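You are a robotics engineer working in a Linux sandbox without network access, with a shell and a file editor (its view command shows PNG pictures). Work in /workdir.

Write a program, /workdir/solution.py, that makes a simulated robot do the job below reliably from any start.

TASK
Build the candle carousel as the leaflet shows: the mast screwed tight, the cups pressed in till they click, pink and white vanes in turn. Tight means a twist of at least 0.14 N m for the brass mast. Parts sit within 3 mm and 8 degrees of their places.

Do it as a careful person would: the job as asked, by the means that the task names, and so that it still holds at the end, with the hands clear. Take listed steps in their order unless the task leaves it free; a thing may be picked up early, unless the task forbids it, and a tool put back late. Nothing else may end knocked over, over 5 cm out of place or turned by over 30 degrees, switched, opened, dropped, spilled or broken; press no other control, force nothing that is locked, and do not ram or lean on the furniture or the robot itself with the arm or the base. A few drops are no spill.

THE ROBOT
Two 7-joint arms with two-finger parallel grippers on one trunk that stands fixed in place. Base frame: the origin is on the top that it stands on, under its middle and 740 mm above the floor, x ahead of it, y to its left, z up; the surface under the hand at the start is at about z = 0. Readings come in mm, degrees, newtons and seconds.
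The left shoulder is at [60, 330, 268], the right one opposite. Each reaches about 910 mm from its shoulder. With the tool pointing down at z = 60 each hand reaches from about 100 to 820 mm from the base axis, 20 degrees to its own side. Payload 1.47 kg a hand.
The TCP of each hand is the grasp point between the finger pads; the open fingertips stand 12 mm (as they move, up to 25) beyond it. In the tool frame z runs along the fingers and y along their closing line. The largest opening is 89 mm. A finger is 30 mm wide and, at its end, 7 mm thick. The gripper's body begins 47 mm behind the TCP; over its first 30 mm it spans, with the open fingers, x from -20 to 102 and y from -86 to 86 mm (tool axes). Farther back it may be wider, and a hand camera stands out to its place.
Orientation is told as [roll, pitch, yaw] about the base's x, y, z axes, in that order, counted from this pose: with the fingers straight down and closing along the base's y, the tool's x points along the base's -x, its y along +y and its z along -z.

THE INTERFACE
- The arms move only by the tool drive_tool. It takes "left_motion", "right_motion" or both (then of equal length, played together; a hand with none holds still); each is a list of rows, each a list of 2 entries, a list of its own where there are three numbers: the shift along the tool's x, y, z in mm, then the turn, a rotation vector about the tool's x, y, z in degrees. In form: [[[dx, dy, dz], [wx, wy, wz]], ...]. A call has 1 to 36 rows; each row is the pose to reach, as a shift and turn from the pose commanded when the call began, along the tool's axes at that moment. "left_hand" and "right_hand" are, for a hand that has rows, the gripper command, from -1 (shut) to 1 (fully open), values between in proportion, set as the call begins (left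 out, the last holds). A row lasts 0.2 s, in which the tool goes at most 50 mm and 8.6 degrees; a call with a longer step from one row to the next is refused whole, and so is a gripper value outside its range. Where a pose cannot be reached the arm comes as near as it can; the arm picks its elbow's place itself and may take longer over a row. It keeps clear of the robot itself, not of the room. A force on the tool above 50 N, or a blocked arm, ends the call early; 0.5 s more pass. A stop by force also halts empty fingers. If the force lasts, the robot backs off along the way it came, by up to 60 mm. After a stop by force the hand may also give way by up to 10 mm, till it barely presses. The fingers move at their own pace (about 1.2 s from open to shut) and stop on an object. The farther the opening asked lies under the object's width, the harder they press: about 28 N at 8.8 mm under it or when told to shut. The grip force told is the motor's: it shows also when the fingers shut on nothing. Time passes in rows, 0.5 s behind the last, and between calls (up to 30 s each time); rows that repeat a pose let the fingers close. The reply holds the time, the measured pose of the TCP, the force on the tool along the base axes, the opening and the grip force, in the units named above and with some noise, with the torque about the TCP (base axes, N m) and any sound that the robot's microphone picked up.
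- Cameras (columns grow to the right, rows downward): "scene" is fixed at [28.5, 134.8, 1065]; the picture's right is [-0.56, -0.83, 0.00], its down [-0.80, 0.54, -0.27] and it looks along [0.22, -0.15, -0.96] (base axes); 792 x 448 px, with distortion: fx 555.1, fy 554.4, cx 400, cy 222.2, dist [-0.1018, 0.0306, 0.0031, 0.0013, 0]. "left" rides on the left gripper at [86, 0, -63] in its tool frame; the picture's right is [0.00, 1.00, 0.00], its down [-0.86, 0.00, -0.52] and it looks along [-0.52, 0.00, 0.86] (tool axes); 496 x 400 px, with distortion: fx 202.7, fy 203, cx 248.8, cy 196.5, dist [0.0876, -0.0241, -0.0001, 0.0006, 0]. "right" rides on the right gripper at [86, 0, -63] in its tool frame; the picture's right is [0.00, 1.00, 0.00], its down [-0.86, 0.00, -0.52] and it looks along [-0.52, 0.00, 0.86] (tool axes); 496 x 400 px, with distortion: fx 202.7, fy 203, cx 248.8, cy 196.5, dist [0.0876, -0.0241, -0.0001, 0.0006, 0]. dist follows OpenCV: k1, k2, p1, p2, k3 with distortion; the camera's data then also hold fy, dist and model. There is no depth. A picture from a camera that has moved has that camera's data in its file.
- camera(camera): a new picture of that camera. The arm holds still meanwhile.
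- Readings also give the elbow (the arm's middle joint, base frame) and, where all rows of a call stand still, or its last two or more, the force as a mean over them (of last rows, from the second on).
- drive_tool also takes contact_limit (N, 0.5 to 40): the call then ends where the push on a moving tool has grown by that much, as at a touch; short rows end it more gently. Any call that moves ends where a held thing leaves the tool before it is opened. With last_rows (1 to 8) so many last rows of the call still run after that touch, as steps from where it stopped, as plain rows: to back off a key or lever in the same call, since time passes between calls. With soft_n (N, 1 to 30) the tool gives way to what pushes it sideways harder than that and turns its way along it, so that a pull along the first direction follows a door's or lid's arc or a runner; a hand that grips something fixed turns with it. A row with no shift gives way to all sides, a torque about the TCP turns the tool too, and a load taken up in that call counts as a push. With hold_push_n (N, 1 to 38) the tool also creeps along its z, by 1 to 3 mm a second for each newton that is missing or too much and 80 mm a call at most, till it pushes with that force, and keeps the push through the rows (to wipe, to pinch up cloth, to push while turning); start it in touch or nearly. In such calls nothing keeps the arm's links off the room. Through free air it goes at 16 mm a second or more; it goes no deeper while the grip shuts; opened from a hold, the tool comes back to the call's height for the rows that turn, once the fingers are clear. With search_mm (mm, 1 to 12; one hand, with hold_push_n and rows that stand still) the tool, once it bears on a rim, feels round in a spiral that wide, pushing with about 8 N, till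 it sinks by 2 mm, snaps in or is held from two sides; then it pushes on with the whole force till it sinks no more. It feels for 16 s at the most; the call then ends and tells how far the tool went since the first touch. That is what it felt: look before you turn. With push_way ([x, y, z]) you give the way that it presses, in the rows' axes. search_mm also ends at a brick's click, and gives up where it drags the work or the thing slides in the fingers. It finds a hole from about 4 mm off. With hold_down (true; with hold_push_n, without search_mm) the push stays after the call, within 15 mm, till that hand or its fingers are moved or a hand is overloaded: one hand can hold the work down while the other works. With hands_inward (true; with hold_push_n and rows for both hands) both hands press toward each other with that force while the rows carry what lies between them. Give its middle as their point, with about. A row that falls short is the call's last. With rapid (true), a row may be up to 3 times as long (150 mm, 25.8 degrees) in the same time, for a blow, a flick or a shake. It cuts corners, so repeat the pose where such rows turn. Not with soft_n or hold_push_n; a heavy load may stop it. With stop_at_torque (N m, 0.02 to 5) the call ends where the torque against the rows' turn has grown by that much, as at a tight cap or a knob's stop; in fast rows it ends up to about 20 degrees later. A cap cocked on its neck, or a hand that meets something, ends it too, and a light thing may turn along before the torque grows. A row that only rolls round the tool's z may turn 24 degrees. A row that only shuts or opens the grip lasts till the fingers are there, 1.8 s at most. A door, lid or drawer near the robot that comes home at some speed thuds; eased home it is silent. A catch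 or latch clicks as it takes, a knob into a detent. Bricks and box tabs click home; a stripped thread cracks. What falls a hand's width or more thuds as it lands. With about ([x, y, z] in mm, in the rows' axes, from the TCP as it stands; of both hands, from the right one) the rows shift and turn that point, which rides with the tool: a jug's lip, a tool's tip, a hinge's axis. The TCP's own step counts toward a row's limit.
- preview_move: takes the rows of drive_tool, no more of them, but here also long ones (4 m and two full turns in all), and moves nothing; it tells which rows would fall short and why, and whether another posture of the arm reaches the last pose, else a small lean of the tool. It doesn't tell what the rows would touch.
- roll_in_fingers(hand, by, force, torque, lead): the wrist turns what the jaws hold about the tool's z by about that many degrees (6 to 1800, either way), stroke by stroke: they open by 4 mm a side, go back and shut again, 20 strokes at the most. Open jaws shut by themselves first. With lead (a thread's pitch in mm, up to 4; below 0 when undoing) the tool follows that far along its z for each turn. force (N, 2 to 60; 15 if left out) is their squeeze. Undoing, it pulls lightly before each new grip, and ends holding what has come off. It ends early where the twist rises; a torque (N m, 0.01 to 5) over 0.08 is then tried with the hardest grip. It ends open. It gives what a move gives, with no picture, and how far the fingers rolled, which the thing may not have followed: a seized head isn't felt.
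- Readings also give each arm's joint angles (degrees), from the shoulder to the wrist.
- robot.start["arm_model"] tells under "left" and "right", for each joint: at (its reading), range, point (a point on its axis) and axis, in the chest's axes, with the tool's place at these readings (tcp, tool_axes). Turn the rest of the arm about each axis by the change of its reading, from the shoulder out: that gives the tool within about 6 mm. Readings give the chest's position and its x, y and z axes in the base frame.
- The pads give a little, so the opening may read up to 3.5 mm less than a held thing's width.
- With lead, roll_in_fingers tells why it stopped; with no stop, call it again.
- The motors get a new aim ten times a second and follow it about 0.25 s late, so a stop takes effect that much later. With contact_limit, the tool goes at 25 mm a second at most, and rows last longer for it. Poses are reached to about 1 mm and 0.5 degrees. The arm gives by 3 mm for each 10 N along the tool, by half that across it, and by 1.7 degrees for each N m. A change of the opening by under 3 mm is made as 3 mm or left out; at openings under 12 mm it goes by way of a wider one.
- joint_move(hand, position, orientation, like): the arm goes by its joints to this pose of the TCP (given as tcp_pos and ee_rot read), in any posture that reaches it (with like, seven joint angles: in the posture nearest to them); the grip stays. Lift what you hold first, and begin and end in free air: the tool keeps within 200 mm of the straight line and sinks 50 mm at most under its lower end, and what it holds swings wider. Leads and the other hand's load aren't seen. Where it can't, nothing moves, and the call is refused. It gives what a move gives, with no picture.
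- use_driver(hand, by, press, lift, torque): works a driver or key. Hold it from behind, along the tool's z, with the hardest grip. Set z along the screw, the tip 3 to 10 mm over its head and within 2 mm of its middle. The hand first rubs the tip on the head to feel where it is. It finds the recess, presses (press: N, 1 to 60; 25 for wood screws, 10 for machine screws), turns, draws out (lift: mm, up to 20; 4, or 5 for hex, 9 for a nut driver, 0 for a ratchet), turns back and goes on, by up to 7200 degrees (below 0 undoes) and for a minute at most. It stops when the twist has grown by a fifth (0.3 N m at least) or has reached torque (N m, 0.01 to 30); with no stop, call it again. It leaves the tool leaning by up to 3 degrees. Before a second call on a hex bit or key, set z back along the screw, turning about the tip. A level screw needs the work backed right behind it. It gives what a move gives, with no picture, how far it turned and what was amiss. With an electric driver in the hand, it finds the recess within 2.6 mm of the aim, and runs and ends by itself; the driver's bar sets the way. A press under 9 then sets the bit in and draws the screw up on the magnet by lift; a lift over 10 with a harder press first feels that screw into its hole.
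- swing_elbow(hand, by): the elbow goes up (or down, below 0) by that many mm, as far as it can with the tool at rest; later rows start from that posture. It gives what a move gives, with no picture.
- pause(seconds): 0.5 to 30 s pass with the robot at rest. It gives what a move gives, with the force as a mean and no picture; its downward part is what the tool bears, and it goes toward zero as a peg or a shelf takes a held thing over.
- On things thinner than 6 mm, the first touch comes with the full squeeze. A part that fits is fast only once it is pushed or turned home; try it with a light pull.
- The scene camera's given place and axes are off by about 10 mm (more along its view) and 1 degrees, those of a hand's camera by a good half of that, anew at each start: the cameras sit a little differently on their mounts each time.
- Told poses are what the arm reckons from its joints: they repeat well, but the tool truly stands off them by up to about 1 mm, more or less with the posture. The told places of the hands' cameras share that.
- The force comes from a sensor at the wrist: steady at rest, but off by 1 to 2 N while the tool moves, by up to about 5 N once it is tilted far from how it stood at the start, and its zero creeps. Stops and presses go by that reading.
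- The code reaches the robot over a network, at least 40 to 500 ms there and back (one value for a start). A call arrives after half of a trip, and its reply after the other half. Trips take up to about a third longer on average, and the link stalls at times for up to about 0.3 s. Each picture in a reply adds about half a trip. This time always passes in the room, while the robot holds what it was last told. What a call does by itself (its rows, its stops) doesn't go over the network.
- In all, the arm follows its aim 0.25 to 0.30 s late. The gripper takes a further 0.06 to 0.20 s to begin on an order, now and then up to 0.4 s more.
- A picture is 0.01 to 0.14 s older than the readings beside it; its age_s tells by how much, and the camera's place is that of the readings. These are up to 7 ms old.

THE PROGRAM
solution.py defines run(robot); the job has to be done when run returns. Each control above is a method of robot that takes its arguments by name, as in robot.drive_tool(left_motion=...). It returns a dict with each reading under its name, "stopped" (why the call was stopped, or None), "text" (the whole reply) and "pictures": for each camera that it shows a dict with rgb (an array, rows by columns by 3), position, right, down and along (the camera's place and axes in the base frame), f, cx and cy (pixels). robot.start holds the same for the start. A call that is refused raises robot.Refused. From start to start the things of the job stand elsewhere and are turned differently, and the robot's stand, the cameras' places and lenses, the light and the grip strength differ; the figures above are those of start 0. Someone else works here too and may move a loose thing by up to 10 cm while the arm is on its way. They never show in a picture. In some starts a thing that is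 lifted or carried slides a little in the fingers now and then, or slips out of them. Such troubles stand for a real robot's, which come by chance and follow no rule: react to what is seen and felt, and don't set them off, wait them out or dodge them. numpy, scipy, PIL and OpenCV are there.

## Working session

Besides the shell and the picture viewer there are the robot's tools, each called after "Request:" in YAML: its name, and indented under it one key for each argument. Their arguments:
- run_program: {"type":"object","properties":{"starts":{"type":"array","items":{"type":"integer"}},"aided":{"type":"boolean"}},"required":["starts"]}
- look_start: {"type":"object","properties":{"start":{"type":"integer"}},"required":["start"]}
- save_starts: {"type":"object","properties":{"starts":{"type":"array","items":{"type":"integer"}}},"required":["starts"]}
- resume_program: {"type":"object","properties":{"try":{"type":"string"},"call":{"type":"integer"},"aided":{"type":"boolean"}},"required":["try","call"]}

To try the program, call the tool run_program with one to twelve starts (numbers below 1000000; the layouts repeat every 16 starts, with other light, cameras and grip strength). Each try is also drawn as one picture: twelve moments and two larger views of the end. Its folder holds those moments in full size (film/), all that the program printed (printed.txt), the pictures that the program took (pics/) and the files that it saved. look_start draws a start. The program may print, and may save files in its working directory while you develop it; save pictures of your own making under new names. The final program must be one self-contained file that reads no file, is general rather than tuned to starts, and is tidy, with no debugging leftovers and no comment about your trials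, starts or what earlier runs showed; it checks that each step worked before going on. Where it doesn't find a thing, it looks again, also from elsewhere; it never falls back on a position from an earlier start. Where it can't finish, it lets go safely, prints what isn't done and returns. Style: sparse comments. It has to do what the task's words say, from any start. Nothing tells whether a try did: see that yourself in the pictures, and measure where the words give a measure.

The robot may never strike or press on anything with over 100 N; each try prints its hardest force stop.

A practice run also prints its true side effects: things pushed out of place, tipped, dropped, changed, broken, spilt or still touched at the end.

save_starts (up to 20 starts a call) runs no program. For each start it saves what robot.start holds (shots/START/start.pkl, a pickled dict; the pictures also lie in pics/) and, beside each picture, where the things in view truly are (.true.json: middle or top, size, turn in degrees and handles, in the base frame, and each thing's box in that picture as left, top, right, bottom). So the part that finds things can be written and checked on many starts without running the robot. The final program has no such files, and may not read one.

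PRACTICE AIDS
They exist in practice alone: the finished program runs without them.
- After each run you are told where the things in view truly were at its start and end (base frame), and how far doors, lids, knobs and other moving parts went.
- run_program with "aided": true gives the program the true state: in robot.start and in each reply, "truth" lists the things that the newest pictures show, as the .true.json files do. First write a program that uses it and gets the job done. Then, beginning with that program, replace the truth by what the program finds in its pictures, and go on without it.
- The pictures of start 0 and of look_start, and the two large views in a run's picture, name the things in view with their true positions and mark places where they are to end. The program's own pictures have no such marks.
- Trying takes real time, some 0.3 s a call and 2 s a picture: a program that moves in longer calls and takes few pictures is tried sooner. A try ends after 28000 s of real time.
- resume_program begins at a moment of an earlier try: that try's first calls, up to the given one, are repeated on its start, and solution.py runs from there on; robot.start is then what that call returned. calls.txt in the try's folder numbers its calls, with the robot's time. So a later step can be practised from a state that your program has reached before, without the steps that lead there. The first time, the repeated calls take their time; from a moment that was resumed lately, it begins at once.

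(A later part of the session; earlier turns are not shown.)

```bash
cd /workdir && cat src/70_build.py
```

```text
# ---------------------------------------------------------------- building

OFFSETS = np.stack(np.meshgrid(*[np.arange(-6, 6.1, 0.25)] * 2, [0.0], indexing="ij"), -1)[:, :, 0]
PATIENCE = 7
ORDER = ("mast", "deck", "cup", "candle", "hub")
THREAD = 1150  # the mast turns by more than this on its way down


def in_place(kind, off):
    """Whether a part that is this far off its seat counts as seated."""
    turn = apart(off, pose())[1] if kind in VANES else angle_between(off[:3, 2], EZ)
    return norm(off[:2, 3]) < 4 and abs(off[2, 3]) < (4 if kind in ("deck", "hub") else 6) and turn < 12


class Builder:
    def __init__(self, robot):
        self.link, self.room = Link(robot), Room()
        self.arms = [Arm(self.link, self.room, hand) for hand in HANDS]
        self.arms[0].partner, self.arms[1].partner = self.arms[::-1]
        self.surveys, self.rolled, self.shun, self.strokes, self.latest = 0, 0, [], [], None
        self.tight = self.reviewed = False

    # ---- knowing where things are

    def only(self, kind):
        things = self.room.of_kind(kind)
        if not things:
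            self.room.stale = True
            raise Trouble(f"the {kind} is not found")
        return things[0]

    def nearest_arm(self, point):
        return min(self.arms, key=lambda arm: abs(norm((point - arm.chain.shoulder)[:2]) - 330))

    def survey(self):
        """Looks over the whole table and finds all that is not yet mounted."""
        room, views = self.room, []
        for arm in self.arms:
            arm.partner.park()
            arm.set_gap(OPEN)
            for T in arm.lookouts(self.surveys):
                with contextlib.suppress(Trouble):
                    arm.travel(T)
                    views.append(arm.look())
        if not self.surveys:
            self.calibrate(views)
        room.things = [t for t in room.things if t.host or t.kind == "base"]
        self.follow(views, 2000)
        if self.surveys and room.of_kind("base"):
            self.adopt(views)
        doubtful = []
        for kind, count in COUNTS.items():
            missing = count - len(room.of_kind(kind))
            found = find(kind, views, room.things, missing) if missing else []
            sure = [t for t in found[:missing] if t.quality > SURE + 0.08]
            room.things += sure
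            doubtful += found[len(sure):][:3 * (missing - len(sure))]
        self.surveys += 1
        posts = [np.zeros(3)] + [arm.chain.shoulder for arm in self.arms]
        room.map_clutter(views, posts)
        for guess in doubtful:
            if len(room.of_kind(guess.kind)) < COUNTS[guess.kind] and not guess.shape.flat:
                close = self.nearest_arm(guess.centre).inspect(guess.centre, 3)
                thing = seek(guess.kind, close or views, guess.centre, room.things)
                if thing.quality > SURE and not any(thing.clashes(t) for t in room.things):
                    room.things.append(thing)
                    room.map_clutter(views, posts)
        room.stale = False

    def calibrate(self, views):
        """Finds how the cameras sit on the hands, from the base and the trays."""
        things = []
        for kind in FLAT:
            things += find(kind, views, things, 1)[:1]
        for reaches in ((9, 6, 4, 3), (4, 3, 2)):
            fit(things, views, STANDING, reaches=reaches, eyes=[arm.eye for arm in self.arms])
            things = [t for t in things if t.quality > SURE]

    def adopt(self, views):
        """Counts a part as mounted if it is seen in a seat that was taken to be free; only its click tells of a cup."""
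        for kind in ("mast", "deck", "candle", "hub") + VANES:
            for host, seat in self.seats(kind) if kind in ORDER or self.mounted("hub") else ():
                tries = [Thing(kind, host.T @ seat @ pose(R=rot(EZ, turn))) for turn in range(0, SHAPES[kind].period % 360 or 1, 15)]
                thing = max(tries, key=lambda t: self.sighting(t, views))
                if self.sighting(thing, views) > SURE - 0.08:
                    thing.host, thing.seat = host, inv(host.T) @ thing.T
                    self.room.things.append(thing)

    def refit(self, thing, views):
        seen = Thing(thing.kind, thing.T)
        settle(seen, best_views(views, thing.centre), [t for t in self.room.things if t is not thing])
        return seen

    def sighting(self, thing, views):
        """How well a part is seen where it is taken to sit; 0 if it is seen off that place."""
        seen = self.refit(thing, views)
        return seen.quality * in_place(thing.kind, inv(thing.T) @ seen.T)

    def presence(self, thing, views):
        """Above 0 if a part shows in its seat, below 0 if the seat shows without it."""
        votes = [evidence(thing, [view], self.room.things) for view in views] + [0]
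        return 1 if max(votes) > 0.35 or self.sighting(thing, views) > 0.25 else min(votes) + max(votes)

    def track(self, thing, views, within=0):
        """Finds a thing again, with all that it carries; tells whether it was found."""
        others, carried = [t for t in self.room.things if t is not thing], self.room.carried_by(thing)
        close, period = best_views(views, thing.centre) or views, thing.shape.period or 360
        loose = FREE if thing.host is None else HANGING if thing.kind == "hub" else STANDING
        marked = thing.kind in ("base", "hub") and sum(t.kind in VANES + ("cup",) for t in carried) < len(thing.shape.marks)
        turns = sorted(np.arange(-2, 3) * period / 5, key=abs) if marked else [0]
        tries = [Thing(thing.kind, thing.T @ pose(R=rot(EZ, turn))) for turn in turns]
        for trial in tries:
            settle(trial, close, others, (9, 5, 3, 2), loose)
            if thing.kind == "hub":
                trial.quality += sum(support(Thing(t.kind, trial.T @ t.seat), close, 2) for t in carried) / 6
        best = max(tries, key=lambda t: t.quality + 0.02 * (t is tries[0]))
        if best.quality < SURE and within:
            found = find(thing.kind, views, [t for t in others if t.host is None], 1, thing.centre, within)
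            best = max([best] + found, key=lambda t: t.quality)
        if best.quality < SURE - 0.1:
            return False
        close, moved = best_views(views, best.centre, 3), norm(best.centre - thing.centre) > 4
        if not marked and (thing.kind == "hub" or thing.kind == "base" and (within or moved)):
            period = 5
        turns = sorted((best.T @ pose(R=rot(EZ, turn)) for turn in range(0, 360, period)), key=lambda T: apart(T, thing.T)[1])

        def doubt(T):
            parts = [Thing(t.kind, T @ inv(thing.T) @ t.T) for t in carried]
            around = parts + [t for t in others if t not in carried]
            shown = sum(evidence(t, close, around) for t in parts if t.kind not in ("mast", "deck", "hub"))
            return min(apart(T, thing.T)[1], 30) / (200 if moved else 50) - shown
        if thing.kind == "base" and not moved:
            turns = [T for T in turns if apart(T, thing.T)[1] < 46]
        self.room.move(thing, min(turns, key=doubt) if len(turns) > 1 else turns[0])
        thing.quality = best.quality
        return True

    def follow(self, views, within):
        """Finds the base again, and the hub that turns freely on it."""
        for thing in self.room.of_kind("base") + [t for t in self.room.of_kind("hub") if t.host]:
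            if views:
                self.track(thing, views, within * (thing.host is None))

    def study_grip(self, arm, view, way=-EZ):
        """Sees how far the load has slid along that way between the pads."""
        thing, closing = arm.held, arm.tool[:3, 1]
        axes = frame(way - closing * np.dot(closing, way) + 0.01 * arm.tool[:3, 2], closing)
        slide, swivel = (FIXED, 0.3, 4, FIXED, FIXED, FIXED), (1, 0.3, 3, FIXED, 5, FIXED)
        best = max(0.2, support(thing.in_hand(), [view]) - 0.03)
        for starts, loose in (([0], slide), ([-6, 6, 12, 18, 24, 30], slide), ([0] * (thing.kind not in ("cup", "candle")), swivel)):
            trials = [thing.in_hand(start * axes[:, 2]) for start in starts]
            for trial in trials:
                fit([trial], [view], loose, axes, reaches=(7, 4, 2.5, 2))
            for trial in sorted(trials, key=lambda t: t.quality)[-1:]:
                if trial.quality > best:
                    thing.T, best = trial.T, trial.quality
            best = max(0.35, support(thing.in_hand(), [view]) + 0.12)
        arm.grip = inv(thing.T) @ arm.tool

    # ---- where things belong

    def seats(self, kind):
        """The free seats for a part of this kind: the thing that has each, and the pose in its frame."""
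        host = self.only("hub" if kind in VANES else "base")
        if kind in VANES:
            seats = [(host, pose(SLOT_RADIUS * heading(a) + HUB_FACE * EZ, rot(EZ, a))) for a in range(0, 360, 60)]
            for vane in self.room.carried_by(host):
                seats = [(h, s) for h, s in seats if round(apart(s, vane.seat)[1] / 60) % 2 == (vane.kind != kind)]
        elif kind == "candle":
            seats = [(cup, pose(CUP_FLOOR * EZ)) for cup in self.room.of_kind("cup") if cup.host]
        elif kind == "cup":
            seats = [(host, pose(HOLE_RADIUS * heading(a) + (BASE_TOP - CUP_STEM) * EZ)) for a in (0, 90, 180, 270)]
        else:
            seats = [(host, pose(EZ * (BASE_TOP + {"mast": 0, "deck": BOSS_TOP, "hub": MAST_TOP - HUB_BORE}[kind])))]
        return [(h, s) for h, s in seats if not any(t.host is h and apart(s, t.seat)[0] < 5 for t in self.room.of_kind(kind))]

    def plan(self, thing):
        seats = self.seats(thing.kind)
        turns = [0] if thing.kind in VANES else range(0, 360, 15 if len(seats) == 1 else 30)
        return Plan(self.arms, thing, [levelled(h.T @ s) @ pose(R=rot(EZ, turn)) for h, s in seats for turn in turns])

    def on_top(self, thing):
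        """Whether it can be lifted without another loose part."""
        others = [t for t in self.room.loose(*ROUND, *VANES) if t is not thing]
        pts = apply(thing.T, thing.shape.points)
        return all(clearance(others, pts + h * EZ, 5).min() > 0 for h in (6, 9, 12, 16, 20, 25, 30))

    # ---- taking

    def fetch(self, kinds):
        """Picks up a part of one of these kinds: the colours in turn, and first what the rotor would come to cover."""
        middle = self.only("base").centre
        things = self.room.loose(*[k for k in kinds if self.mounted(k) < COUNTS[k]])
        things.sort(key=lambda t: (not self.on_top(t), t.kind == self.latest, norm((t.centre - middle)[:2])))
        for thing, slides in [(t, 0) for t in things] + [(t, 3) for t in things]:
            pick, views = self.prepare(thing, slides)
            if pick:
                self.shun.append((pick.arm, pick.grasp.family))
                self.take(thing, pick, views)
                return pick.arm
        self.room.stale = True
        raise Trouble(f"no {kinds[0]} is found where it can be taken")

    def prepare(self, thing, slides):
        """Chooses a grasp from close views; a thing that offers none is slid into the open so many times at most."""
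        def choose():
            plan = self.plan(thing)
            return plan.best_pick(self.shun) or slides and (plan.best_pinch(self.shun) or plan.best_slide(self.strokes[-4:]))
        choice = choose()
        if choice:
            views = self.close_views(choice.arm, thing)
            self.confirm(thing, views)
            for slid in range(slides + 1):
                choice = choose()
                if choice and choice.grasp:
                    return choice, views
                if not choice or slid == slides:
                    break
                views = self.slide(thing, choice)
        self.strokes = self.strokes[-4:][not choice:]
        return None, []

    def close_views(self, arm, thing):
        arm.set_gap(OPEN)
        return arm.inspect(thing.centre) or arm.partner.inspect(thing.centre)

    def slide(self, thing, choice):
        arm = choice.arm
        arm.partner.park()
        arm.set_gap(0)
        self.strokes.append(choice.goal)
        arm.travel(backed(shifted(choice.tool, 6 * EZ), 50), choice)
        self.room.stale = True
        if arm.move(shifted(choice.tool, 6 * EZ), 5, contact_limit=4) or not arm.shift(-14 * EZ, 1.5, contact_limit=2):
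            raise Trouble(f"the fingertips did not touch down by the {thing.kind}")
        way = arm.tool[:3, :3].T @ choice.goal
        arm.drive([STILL] * 4 + [[(way * k / 25).tolist(), [0, 0, 0]] for k in range(1, 26)],
                  hold_push_n=2, push_way=(-arm.tool[2, :3]).tolist(), contact_limit=8)
        arm.shift(6 * EZ, 3)
        arm.withdraw(50, 10)
        thing.T = shifted(thing.T, choice.goal / 2)
        views = self.close_views(arm, thing)
        if not (views and self.track(thing, views, 90)):
            raise Trouble(f"the {thing.kind} is not found after sliding it")
        self.room.stale = False
        return views

    def confirm(self, thing, views):
        before = thing.centre
        if not (views and self.track(thing, views)) or norm(thing.centre - before) > 12:
            self.room.stale = True
            raise Trouble(f"the {thing.kind} is not where it was")

    def take(self, thing, pick, views):
        arm, grasp = pick.arm, pick.grasp
        arm.partner.park()
        arm.set_gap(grasp.opening)
        arm.travel(backed(pick.tool, 60), pick)
        view = arm.look()
        self.confirm(thing, [view] + views)
        if misfit(thing, [view.behind(self.room.things, thing)]) > 0.6:
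            self.room.stale = True
            raise Trouble(f"the {thing.kind} has been moved")
        goal = thing.T @ grasp.T
        self.room.stale = True
        arm.steer(backed(goal, 30), goal[:3, 2])
        if arm.move(goal, 5, contact_limit=4) and apart(arm.tool, goal)[0] > 3:
            raise Trouble(f"the fingers met something beside the {thing.kind}")
        self.close(arm, thing, grasp)
        arm.shift(25 * EZ, 5)
        arm.shift(45 * EZ, 15)
        self.room.stale = False
        self.study_grip(arm, arm.look())

    def close(self, arm, thing, grasp):
        """Shuts the fingers; the pads square the thing up and centre it."""
        arm.drive([STILL] * 3, 0)
        if not grasp.width - min(3.5, 0.6 * grasp.width) < arm.gap < grasp.span + 3:
            raise Trouble(f"the fingers did not close on the {thing.kind}")
        off = inv(thing.T @ grasp.T) @ arm.tool
        arm.held, arm.grasp = thing, grasp
        arm.grip = grasp.T @ pose(off[:3, 3] * [1, 0, 1], rot(EY, rotvec(off[:3, :3])[1]))
        thing.T = arm.tool @ inv(arm.grip)

    def pass_over(self, giver, plan, second):
        taker, thing = giver.partner, giver.held
        give, take = plan.meeting(giver, second)
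        taker.park()
        giver.travel(give.tool, give)
        self.study_grip(giver, giver.look())
        taker.set_gap(second.opening)
        taker.travel(backed(thing.T @ second.T, 110), take)
        taker.move(backed(thing.T @ second.T, 50), 20)
        seen = thing.in_hand()
        fit([seen], [giver.look(), taker.look()], reaches=(8, 5, 3, 2))
        if seen.quality > 0.3 and apart(seen.T, thing.T)[0] < 8:
            thing.T, giver.grip = seen.T, inv(seen.T) @ giver.tool
        goal = thing.T @ second.T
        taker.steer(backed(goal, 25), goal[:3, 2])
        if taker.move(goal, 5, contact_limit=4) and apart(taker.tool, goal)[0] > 3:
            raise Trouble("the hands touched")
        self.close(taker, thing, second)
        giver.held = None
        giver.set_gap(giver.grasp.opening)
        giver.withdraw(40, 8)
        giver.withdraw(70, 25)
        view = taker.look()
        self.study_grip(taker, view, -view.camera[:3, 1])
        giver.park()
        return taker

    # ---- putting

    def put(self, arm, choice):
        thing, fitting = arm.held, FITTINGS[arm.held.kind]
        host, seat = min(self.seats(thing.kind), key=lambda pair: apart(pair[0].T @ pair[1], choice.goal)[0])
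        seat = seat @ pose(R=rot(EZ, bearing(choice.goal[:3, 0]) - bearing((host.T @ seat)[:3, 0])))
        arm.partner.park()
        arm.travel(shifted(choice.tool, (fitting.entry + 45) * EZ), choice)
        self.link.clicked = False
        self.insert(arm, host, seat)
        self.drive_home(arm)
        arm.held = None
        thing.T, thing.host, thing.seat = host.T @ seat, host, seat
        arm.set_gap(arm.grasp.width + fitting.release)
        if thing.kind == "mast" and arm.grasp.width == 8:
            arm.steer(shifted(thing.T @ arm.grasp.T, 4 * EZ), np.zeros(3))
            self.run_down(arm)
        arm.withdraw(20, 5)
        arm.withdraw(30, 15)
        if thing.kind != "cup":
            self.check(arm, thing)

    def insert(self, arm, host, seat):
        """Tries the likeliest spot for the hole; each miss rules that spot out."""
        thing, fitting = arm.held, FITTINGS[arm.held.kind]
        tip, spread = thing.shape.low[2] * EZ, OFFSETS ** 2 @ [1, 2.5 if thing.kind in VANES else 1, 0]
        prior = np.exp(-spread / 1.6) + 0.05 * np.exp(-spread / 10)
        odds, views, way = prior, [], -EZ
        for attempt in range(-1, 12):
            views.append(arm.look())
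            self.study_grip(arm, views[-1], way)
            self.locate(arm, host, views)
            goal = levelled(host.T @ seat)
            spot = OFFSETS.reshape(-1, 3)[ndimage.gaussian_filter(odds, 2.5 * fitting.play).argmax()]
            if attempt < 0:
                arm.move(goal @ pose((fitting.entry + 20) * EZ) @ arm.grip, 12, contact_limit=5)
                continue
            touched = arm.steer(goal @ pose(spot + (fitting.entry + 4) * EZ) @ arm.grip, -EZ, 4)
            if not touched and self.sink(arm, goal[2, 3], thing.kind in VANES or attempt > 0):
                return
            miss = apply(inv(goal) @ thing.T, tip) - OFFSETS
            odds = odds * (1 - 0.92 * np.exp(-((miss[..., :2] / fitting.play) ** 4).sum(2)))
            early, way = thing.T[2, 3] - goal[2, 3] - fitting.entry, -EZ
            if early > 2.5 or thing.kind in VANES and -fitting.left < early < -2.5:
                thing.T, odds, way = shifted(thing.T, -early * EZ), prior, np.cross(EZ, arm.tool[:3, 1])
                arm.grip = inv(thing.T) @ arm.tool
            arm.shift((goal[2, 3] + fitting.entry + 18 - thing.T[2, 3]) * EZ, 4)
            views.clear()
        raise Trouble(f"the {thing.kind} does not go in")

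    def sink(self, arm, level, feel):
        """Lowers the load till it touches, and may feel round on the rim; tells whether it went in."""
        thing, fitting = arm.held, FITTINGS[arm.held.kind]
        for _ in range(8):
            left = thing.T[2, 3] - level
            if 35 < left < fitting.entry - 20:
                arm.shift((20 - left) * EZ, 5, contact_limit=6)
            elif arm.shift(-min(left + 7, 36) * EZ, 1.5, contact_limit=3):
                left = thing.T[2, 3] - level
                if left < fitting.left:
                    return True
                on_rim = feel and -(2.5 if thing.kind in VANES else 5) < left - fitting.entry < 2.5
                arm.press(fitting.coax, 4, **{"search_mm": 3} if on_rim else {})
                if thing.T[2, 3] - level > left - 2.5:
                    break
            elif left < 29:
                break
        return False

    def drive_home(self, arm):
        kind = arm.held.kind
        push = FITTINGS[kind].push
        if push:
            arm.press(push)
            if kind == "cup" and not self.link.clicked:
                arm.press(push + 9, 8)
            arm.ease()
            if kind == "cup" and not self.link.clicked:
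                raise Trouble("the cup does not click")

    def locate(self, arm, host, views):
        """Finds the thing that has the seat in these views; else looks for it from higher up and breaks off."""
        before = host.T
        if self.track(host, views) and np.dot(apart(before, host.T), [1, 0.4]) < 10:
            return
        arm.get_clear()
        self.follow(arm.inspect(self.only("base").centre, 3, 380), 170)
        raise Trouble("the carousel is not where it was")

    def check(self, arm, thing):
        """Looks whether a part is in its seat, in doubt from more sides; gives the views."""
        arm.set_gap(max(arm.gap, 30))
        for count, distance, within, need in ((2, 190, 0, 0.5), (4, 240, 170, -0.3)):
            views = arm.inspect(thing.centre, count, distance)
            self.follow(views, within)
            if self.presence(thing, views) > need:
                return views
        for part in [thing] + self.room.carried_by(thing):
            part.host = None
        self.room.stale = True
        raise Trouble(f"the {thing.kind} is not seen in its place")

    def review(self):
        """A last look at all the parts that only rest in their seats."""
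        base = self.only("base")
        arm = self.nearest_arm(base.centre)
        views = arm.inspect(base.centre + 100 * EZ, 3, 260)
        self.follow(views, 170)
        for thing in self.room.of_kind("hub", "candle", *VANES):
            if self.presence(thing, views) < -0.3:
                self.check(arm, thing)
        self.reviewed = True

    def lay_down(self, arm):
        """Sets the load on a free spot of the mat; a round part is stood up if it can be."""
        thing, room = arm.held, self.room
        arm.partner.park()
        solids, cells = arm.obstacles(), GRID[::8, ::8][room.mat[::8, ::8]]
        free = np.minimum(clearance(solids, cells, 64), room.SPREADS[(room.tops[tuple(cell_of(cells).T)][:, 1:] == 0).sum(1)])
        posts = np.minimum(clearance(room.trunk + [a.column for a in self.arms], cells, 150), 150)
        spots = cells[np.argsort(np.linalg.norm(cells - [330, 0, 0], axis=1) - 8 * free - 4 * posts)[:6]]
        turns = [tool_down(0, pitch) @ arm.grip[:3, :3].T for pitch in (0, -25, 25, -45)] + [np.eye(3)] * (thing.kind in ROUND)
        choices = []
        for spot, R, yaw in itertools.product(spots, turns, range(0, 360, 45)):
            T = pose(spot, rot(EZ, yaw) @ R) @ pose(-thing.shape.centre)
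            T = shifted(T, -apply(T, thing.shape.points)[:, 2].min() * EZ)
            if arm.slack(solids, T @ arm.grip, arm.grasp.opening) > 0:
                fall = 0 if thing.kind in ROUND and T[2, 2] > 0.999 else apply(T, thing.shape.centre)[2]
                choices.append(Choice(fall / 3 + norm(spot - spots[0]) / 100, T @ arm.grip))
        for choice in itertools.islice(arm.reachable(choices, solids, lambda T: shifted(T, 100 * EZ)), 0, 12, 3):
            with contextlib.suppress(Trouble):
                arm.travel(shifted(choice.tool, 50 * EZ), choice)
                break
        else:
            raise Trouble(f"there is no room to lay the {thing.kind} down")
        self.set_down(arm)

    def set_down(self, arm):
        """Lowers the load onto what lies under it, and lets go."""
        if arm.held:
            arm.shift(-(apply(arm.held.T, arm.held.shape.points)[:, 2].min() + 4) * EZ, 3, contact_limit=3)
        arm.held, self.room.stale = None, True
        arm.set_gap(arm.grasp.opening + 6)
        arm.withdraw(60, 10)

    # ---- the mast

    def run_down(self, arm):
        """Spins the mast down its thread with the fingertips."""
        for _ in range(7):
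            reply = arm.act("roll_in_fingers", hand=arm.hand, by=1800, force=16, torque=0.05, lead=1.0)
            arm.aim, rolled = arm.tool, abs(reply["fingers rolled"])
            self.rolled += rolled
            if reply["stopped"] and (self.rolled > THREAD or rolled < 20):
                break

    def reach_mast(self, grips, opening):
        """Brings a hand round the mounted mast in one of these grips."""
        mast, choices = self.only("mast"), []
        for arm in self.arms:
            solids, found = arm.scenery(), []
            for grip in grips:
                T, turned_on = mast.T @ grip, mast.T @ pose(R=rot(EZ, -30)) @ grip
                slack = arm.least_slack(solids, [T, turned_on, backed(T, 30), backed(T, 60), backed(turned_on, 60)], opening)
                if slack > 0:
                    found.append(Choice(max(6 - slack, 0), T, goal=inv(pose(mast.T[:3, 3])) @ T))
            choices += itertools.islice(arm.reachable(found, solids, lambda T: backed(T, 90)), 1)
        if not choices:
            raise Trouble("no hand gets at the mast")
        choice = min(choices, key=lambda c: c.cost)
        arm = choice.arm
        arm.partner.park()
        arm.set_gap(opening)
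        arm.travel(backed(choice.tool, 75), choice)
        self.locate(arm, mast.host, [arm.look()])
        goal = pose(mast.T[:3, 3]) @ choice.goal
        arm.steer(backed(goal, 50), goal[:3, 2])
        if arm.move(goal, 5, contact_limit=5):
            raise Trouble("the fingers met the mast")
        return arm, goal

    def twist(self):
        """Takes the mast by its wide foot and turns it; tells whether the twist is there."""
        centre = np.array([-2.0, 0, 13])
        turns = [tool_down(yaw, -38) for yaw in range(0, 360, 15)]
        arm, goal = self.reach_mast([pose(25 * EZ - R @ centre, R) for R in turns], 40)
        for _ in range(6):
            arm.move(goal, 5, contact_limit=5)
            arm.drive([STILL] * 3, 0)
            if abs(arm.gap - 24) > 3:
                raise Trouble("the fingers did not close on the foot of the mast")
            down = -arm.tool[2, :3]
            arm.press(10)
            reply = arm.drive([[[0, 0, 0], (down * a).tolist()] for a in range(1, 31)], hold_push_n=10, push_way=down.tolist(),
                              about=centre.tolist(), stop_at_torque=0.22)
            arm.ease()
            arm.set_gap(40)
            tight = "torque grew" in (reply["stopped"] or "")
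            if tight:
                break
        arm.withdraw(75, 15)
        return arm, tight

    def tighten(self):
        mast = self.only("mast")
        if self.rolled < THREAD:
            arm, _ = self.reach_mast([g.T for g in grasps("mast") if g.width == 8], 24)
            self.run_down(arm)
            arm.withdraw(60, 10)
        arm, tight = self.twist()
        self.rolled = 0
        if not tight:
            raise Trouble("the mast is not tight yet")
        if self.refit(mast, self.check(arm, mast)).T[2, 3] > mast.T[2, 3] + 2.4:
            raise Trouble("the mast is not down on the base")
        self.tight = True

    # ---- the whole job

    def mount(self, *kinds):
        arm = next((a for a in self.arms if a.held), None) or self.fetch(kinds)
        for _ in range(3 * (arm.grasp.span == arm.grasp.width)):
            plan = self.plan(arm.held)
            choice = arm.grasp.final and plan.put(arm, arm.grip, arm.grasp.width, -2.5)
            if choice:
                self.put(arm, choice)
                self.shun, self.strokes, self.latest = [], [], plan.thing.kind
                return
            present = copy.copy(arm.grasp)
            present.T, present.final = arm.grip, False
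            second = plan.onward(arm, present)[1]
            if second is None:
                break
            arm = self.pass_over(arm, plan, second)
        kind = arm.held.kind
        self.lay_down(arm)
        raise Trouble(f"the {kind} has to be taken afresh")

    def mounted(self, kind):
        return sum(t.host is not None for t in self.room.of_kind(kind))

    def steps_left(self):
        """The leaflet's steps that are still to do, in their order."""
        steps = [(f"mount a {kind}", functools.partial(self.mount, kind))
                 for kind in ORDER for _ in range(COUNTS[kind] - self.mounted(kind))]
        if not self.tight:
            steps.insert(1 - self.mounted("mast"), ("tighten the mast", self.tighten))
        steps += [(f"mount a {kind}", functools.partial(self.mount, *VANES)) for kind in VANES for _ in range(COUNTS[kind] - self.mounted(kind))]
        return steps + [("look the carousel over", self.review)] * (not self.reviewed)

    def step(self):
        if self.room.stale and not any(arm.held for arm in self.arms):
            self.survey()
        if self.steps_left():
            self.steps_left()[0][1]()

    def recover(self, let_go):
        """Gets the hands away from the work, and lays a load down if told to."""
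        for arm in sorted(self.arms, key=lambda arm: arm.held is not None):
            with contextlib.suppress(Trouble):
                arm.get_clear()
                if arm.held and let_go:
                    self.lay_down(arm)
        self.room.stale |= let_go

    def rise(self):
        for arm in self.arms:
            arm.move(raised(arm.tool, 380))

    def build(self):
        self.rise()
        setbacks = collections.Counter()
        while self.steps_left() and max(setbacks.values(), default=0) < PATIENCE:
            stage = len(self.steps_left())
            try:
                self.step()
            except Trouble as trouble:
                print(f"Setback: {trouble}.")
                setbacks[stage] += 1
                self.recover(let_go=setbacks[stage] % 3 == 0)
        self.recover(let_go=True)
        for arm in self.arms:
            with contextlib.suppress(Trouble):
                if arm.held:
                    self.set_down(arm)
                arm.park()
        left = [name for name, _ in self.steps_left()]
        print("Not done: " + ", ".join(left) + "." if left else "The carousel is built.")


def run(robot):
    Builder(robot).build()
```

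```bash
cd /workdir && cat tr.sh && ./tr.sh 049_start45 e | tail -80
```

```text
#!/bin/bash
# ./tr.sh RUN s|a|e from to [width] : s = summary, e = events only, a = all calls (between call numbers)
f=$(ls -d runs/$1*| head -1)/trace.txt
awk -v a=${3:-0} -v b=${4:-99999} '/^# /{n=$2} n>=a&&n<=b{ if ($0 ~ /^# /) print; else print n": "$0}' $f | 
case $2 in
 s) grep -v "^#" | grep -v "best_pick\|>> recover\|found";;
 e) grep "TROUBLE\|>> take\|>> pass\|>> lay\|>> survey\|False\|Trace\|Error\|found" | sed -E 's/@\[[^]]*\]//; s/ q\[.*//; s/grasp\(//; s/ z\[.*\]\)//';;
 a) grep -v " cam \|best_pick" | sed -E 's/ drive / /; s/\((left|right) hand\)//; s/TOUCH.*/TOUCH/';;
esac | sed -E 's/  +/ /g; s/\[ /[/g; s/ \]/]/g' | cut -c1-${5:-150}
2: >> survey
44: found base:0.88 vane:0.75 cand:0.87 hub:0.89 mast:0.82 deck:0.57 cup:0.65 cup:0.65 cup:0.64 cup:0.58 cand:0.72 cand:0.70 cand:0.69 cand:0.68 pink:
51: >> take mast t0 y7 q0.78 choice(0.6 left w8 tilt0
117: >> take deck t0 y21 q0.69 choice(3.0 left w57.4 tilt41
159: >> take cup t0 y-4 q0.80 choice(7.8 left w19.4 tilt25
199: >> take cup t0 y-9 q0.70 choice(8.2 left w19.4 tilt25
242: >> take cup t0 y-18 q0.76 choice(25.7 left w19.4 tilt36
253: >> pass_over left w9.4
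279: >> pass_over right w19.4
280: !! TROUBLE in pass_over the cup left the fingers
280: >> survey
344: found base:0.88 mast:0.77 deck:0.64 cup:0.81 cup:0.74 vane:0.68 cand:0.81 hub:0.88 cup:0.66 cand:0.73 cand:0.71 cand:0.70 cand:0.70 pink:0.89 pin
352: >> take cup t0 y-6 q0.77 choice(4.2 left w19.4 tilt0
391: !! TROUBLE in step no cup is found where it can be taken
392: >> survey
434: in_place hub [2.2 0.4 -4.2] [0. 0. 0.6] False
444: found base:0.88 mast:0.77 deck:0.64 cup:0.81 cup:0.74 cup:0.82 vane:0.69 cand:0.83 hub:0.90 cand:0.72 cand:0.71 cand:0.69 cand:0.68 pink:0.89 pin
444: !! TROUBLE in step no cup is found where it can be taken
444: >> survey
500: found base:0.86 mast:0.77 deck:0.64 cup:0.81 cup:0.74 cup:0.82 vane:0.74 cand:0.89 hub:0.90 cand:0.71 cand:0.68 cand:0.68 cand:0.68 pink:0.89 pin
500: !! TROUBLE in step no cup is found where it can be taken
500: >> survey
562: found base:0.86 mast:0.77 deck:0.64 cup:0.81 cup:0.74 cup:0.82 vane:0.68 cand:0.80 hub:0.90 cand:0.73 cand:0.70 cand:0.69 cand:0.69 pink:0.89 pin
566: >> take cup t174 y32 q0.60 choice(14.0 right w9.4 tilt6
573: !! TROUBLE in take the fingers met something beside the cup
574: >> survey
629: found base:0.87 mast:0.77 deck:0.64 cup:0.81 cup:0.74 cup:0.82 vane:0.69 cand:0.84 hub:0.90 cand:0.69 cand:0.69 cand:0.68 cand:0.68 pink:0.87 pin
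629: !! TROUBLE in step no cup is found where it can be taken
629: >> survey
685: found base:0.85 mast:0.77 deck:0.64 cup:0.81 cup:0.74 cup:0.82 vane:0.75 cand:0.87 hub:0.90 cand:0.70 cand:0.69 cand:0.69 cand:0.69 pink:0.90 pin
685: !! TROUBLE in step no cup is found where it can be taken
685: >> survey
742: found base:0.85 mast:0.77 deck:0.64 cup:0.81 cup:0.74 cup:0.82 vane:0.67 cand:0.82 hub:0.89 cand:0.70 cand:0.70 cand:0.69 cand:0.69 pink:0.89 pin
742: !! TROUBLE in step no cup is found where it can be taken
```

View /workdir/runs/049_start45/film.png

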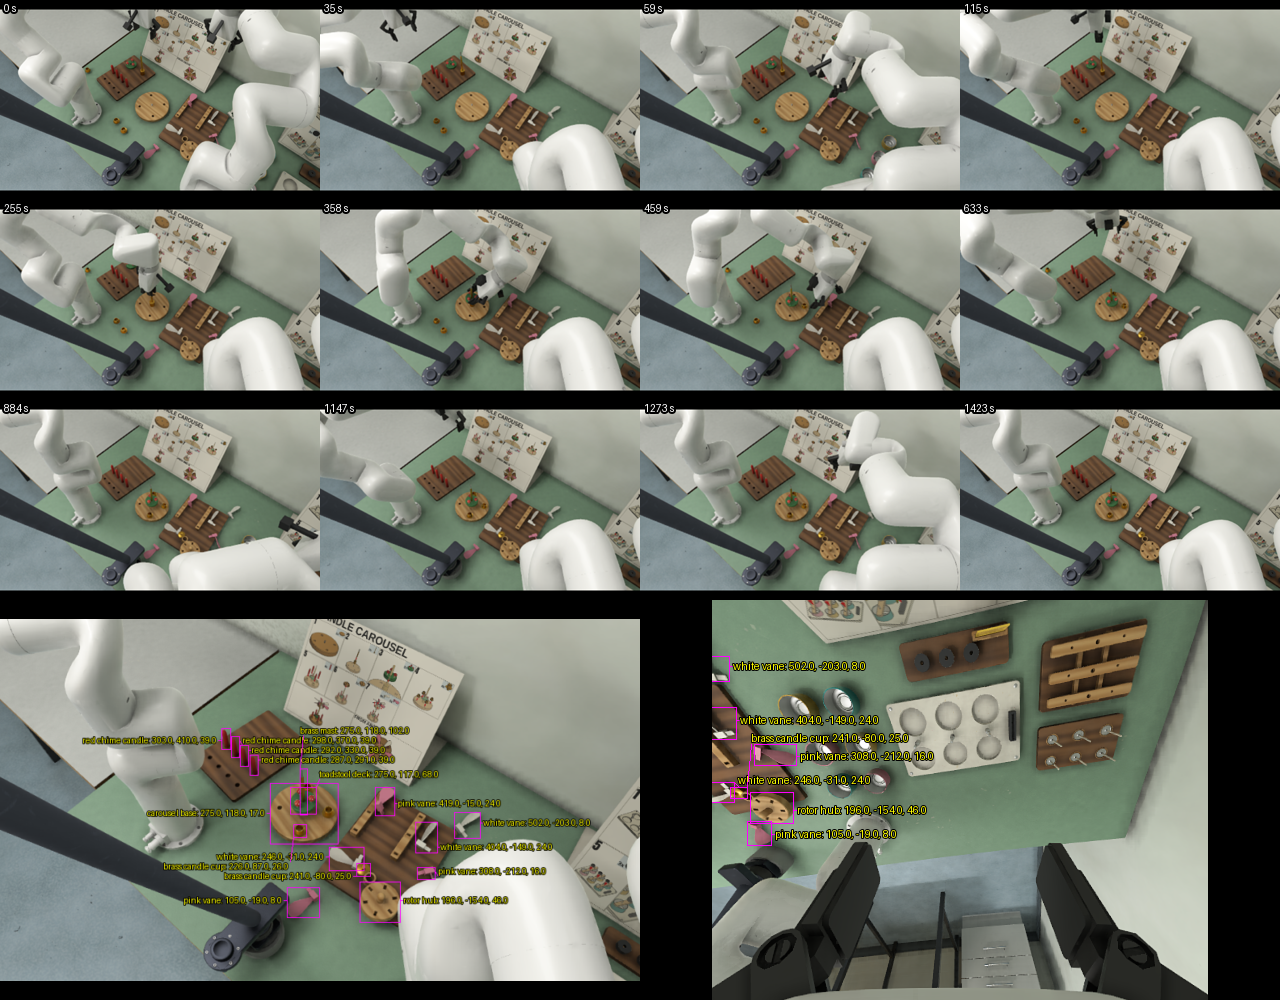

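```bash
cd /workdir && ./tr.sh 049_start45 a 242 281 220 | head -90; ./tr.sh 049_start45 a 562 574 220
```

```text
242: track cup@[44.6 404.7 13.2] t0 y-18 q0.76 True TRUE [0.4 1.3 -0.2] t0 y2
242: >> take cup@[44.6 404.7 13.2] t0 y-18 q0.76 choice(25.7 left grasp(w19.4 z[0.2 -0.6 -0.8] y[1. 0.3 -0.]) tilt36 q[-92 -15 0 172 -4 59 -2]) 
# 243 L 2 left_ha=-0.32 t555 [-31.5 452.9 126.7] [0 -22 -30] F [0.2 -0.1 0.4] g 30.8
# 244 L 11 t558 [48.1 462. 84.7] [0 -36 -94] F [0.2 -0.2 0.3] g 30.8
245: track cup@[44.5 404.8 13.5] t0 y-18 q0.76 True TRUE [0.5 1.2 -0.5] t0 y2
# 246 L 4 contact=5 t560 [47. 446.9 64.3] [0 -36 -93] F [0.4 -0.2 0.5] g 30.8
# 247 L 2 contact=5 t561 [47. 445.4 62.6] [0 -36 -93] F [0.3 0. 0.5] g 30.8
# 248 L 2 contact=5 t562 [46. 444.7 60.2] [0 -36 -93] F [0.5 -0.3 0.3] g 30.8
# 249 L 7 contact=4 t565 [46.1 427.1 36.6] [0 -36 -93] F [0.4 -0.2 0.4] g 30.8
# 250 L 3 left_ha=-1.0 t566 [46.1 427.1 36.6] [0 -36 -93] F [0.3 0. 0.5] g 19.2
# 251 L 6 t568 [46. 426.8 62.2] [0 -36 -93] F [0.2 -0.2 -0.1] g 19.2
# 252 L 4 t570 [45.6 426.7 105.8] [0 -36 -93] F [0.4 0. 0.2] g 19.2
253: grip [0.3 0.1 -0.2] [-0. 0.2 0.] chg 0.2/0.0 q0.54 TRUE [-0.3 1.7 -0.9] t2 y2
253: >> pass_over left grasp(w9.4 z[-0.7 -0.4 0.6] y[0.5 -0.9 -0.])
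# 254 L 3 t575 [52. 471.3 135.4] [0 -36 -93] F [0.3 -0.2 0.2] g 19.2
# 255 L 8 t577 [52.3 470.6 340.7] [0 -36 -93] F [0.4 -0.1 0.3] g 19.2
# 256 L joint 0 t579 [208.7 523.1 316.] [1 -13 -120] F [0.4 0. 0.1] g 18.9
# 257 L joint 0 t580 [390.9 422.1 332.1] [9 8 -143] F [0.4 0. 0.1] g 18.9
# 258 L joint 0 t582 [459. 191.6 385.3] [26 23 -160] F [0.1 0.2 -0.1] g 18.9
# 259 L joint 0 t584 [349.8 -40. 461.5] [51 29 -172] F [0.5 0. -0.3] g 18.9
260: grip [0.4 -0.2 -0.3] [0. 0.2 -0.] chg 0.3/0.0 q0.33 TRUE [1.2 0.9 1.] t81 y-108
# 261 R 2 right_h=-0.54 t586 [330.4 -649.7 420.4] [0 0 170] F [0.4 0.5 -0.2] g 20.8
# 262 R joint 0 t588 [456.1 -409. 437.8] [-28 -10 163] F [0.3 0.6 0.6] g 20.8
# 263 R joint 0 t590 [428.9 -166.5 509.2] [-43 -41 175] F [0.6 0.9 0.9] g 20.8
# 264 R 5 t592 [403.9 -123.3 475.6] [-43 -41 175] F [0.4 1.1 1.4] g 20.8
# 267 R 3 contact=5 t594 [396.1 -106.9 467.9] [-43 -40 175] F [0.5 1. 1.1] g 20.8
# 268 R 2 contact=5 t595 [394.7 -105.4 466.7] [-43 -40 175] F [0.4 1. 1.2] g 20.8
# 269 R 2 contact=5 t596 [394.4 -102.9 465.8] [-42 -40 174] F [0.6 1.4 1.] g 20.8
# 270 R 6 contact=4 t598 [384.3 -85.9 450.6] [-42 -40 174] F [0.7 1.4 1.] g 20.8
# 271 R 3 right_h=-1.0 t600 [384.6 -86. 450.5] [-42 -40 174] F [1.9 1.1 1.3] g 9.2
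# 272 L 2 left_ha=-0.32 t601 [349.7 -39.8 461.4] [51 29 -171] F [0.3 -0.2 0.2] g 30.0 heard: thud stopped in row 1 : the held thing left the tool;
# 273 L 7 t603 [333.4 -10.6 483.6] [51 29 -171] F [0.5 -0.2 0.4] g 30.0
# 274 L 4 t605 [303.6 40.2 521.3] [51 29 -171] F [0.5 -0.1 0.2] g 30.0
275: grip [0.4 0. 0.3] [-0.1 0.2 0.] chg 0.6/0.1 q0.00 
# 276 L 2 t606 [314.6 30.9 521.6] [51 29 -172] F [0.4 -0.2 0.5] g 30.0
# 277 L joint 0 t608 [455.9 204.7 486.5] [19 34 -176] F [0.4 0. 0.2] g 30.0
# 278 L joint 0 t611 [467.5 443.9 449.9] [0 19 -177] F [0. 0. 0.2] g 30.0
# 279 L joint 0 t612 [329.6 649.7 419.7] [0 0 -170] F [0.4 0.1 0.2] g 30.0
279: >> pass_over right grasp(w19.4 z[-0. -0. -1.] y[0. 1. 0.])
# 280 R 7 t615 [380.7 -89.5 444.8] [0 -65 120] F [0.7 1.2 1.2] g 0.0
280: !! TROUBLE in pass_over the cup left the fingers
280: >> recover
280: ==== step at call 280 mount a cup cpu 80
280: >> survey
# 281 R joint 0 t618 [446. -258.9 405.7] [-28 -35 146] F [0.6 1. 1.4] g 0.0
562: found base:0.86 mast:0.77 deck:0.64 cup:0.81 cup:0.74 cup:0.82 vane:0.68 cand:0.80 hub:0.90 cand:0.73 cand:0.70 cand:0.69 cand:0.69 pink:0.89 pink:0.84 pink:0.81 whit:0.91 whit:0.80 whit:0.75 cup:0.57
# 563 R 2 t1102 [231.6 -81.7 123.5] [0 0 0] F [-0.1 0.3 0.2] g 88.4
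# 565 R 10 t1106 [235. -71.9 124.] [0 0 -60] F [-0.2 0.4 0.2] g 88.4
566: track cup@[239.5 -79.8 29.8] t174 y32 q0.60 True TRUE [1.5 -0.2 -4.8] t180 y152
566: >> take cup@[239.5 -79.8 29.8] t174 y32 q0.60 choice(14.0 right grasp(w9.4 z[0. -0. 1.] y[0. 1. -0.]) tilt6 q[51 -10 0 160 11 32 10]) 
# 567 R 2 right_h=-0.54 t1113 [235. -71.9 123.9] [0 0 -60] F [-0.3 0.4 0.2] g 20.4
# 568 R 14 t1116 [247.7 -84.1 119.] [-4 -3 -148] F [-0.1 0.5 0.3] g 20.4
569: track cup@[240.9 -79.9 26.6] t179 y32 q0.60 True TRUE [0.1 -0.1 -1.6] t180 y152
# 570 R 4 contact=5 t1119 [240.5 -80.8 90.4] [0 0 -148] F [-0.1 0.5 0.2] g 20.4
# 571 R 2 contact=5 t1120 [240. -79.7 88.7] [0 0 -148] F [-0.2 0.6 0.3] g 20.4
# 572 R 2 contact=5 t1121 [240.7 -80.6 86.5] [0 0 -148] F [-0.2 0.4 0.2] g 20.4
# 573 R 8 contact=4 t1123 [241.3 -79.8 59.5] [0 1 -148] F [-0.6 0.5 1.1] g 20.4 stopped in row 8 : TOUCH
573: !! TROUBLE in take the fingers met something beside the cup
573: >> recover
# 574 R 7 contact=8 t1125 [241.4 -79.6 89.5] [0 1 -148] F [-0.3 0.3 0.1] g 20.4
574: ==== step at call 574 mount a cup cpu 170
574: >> survey
```

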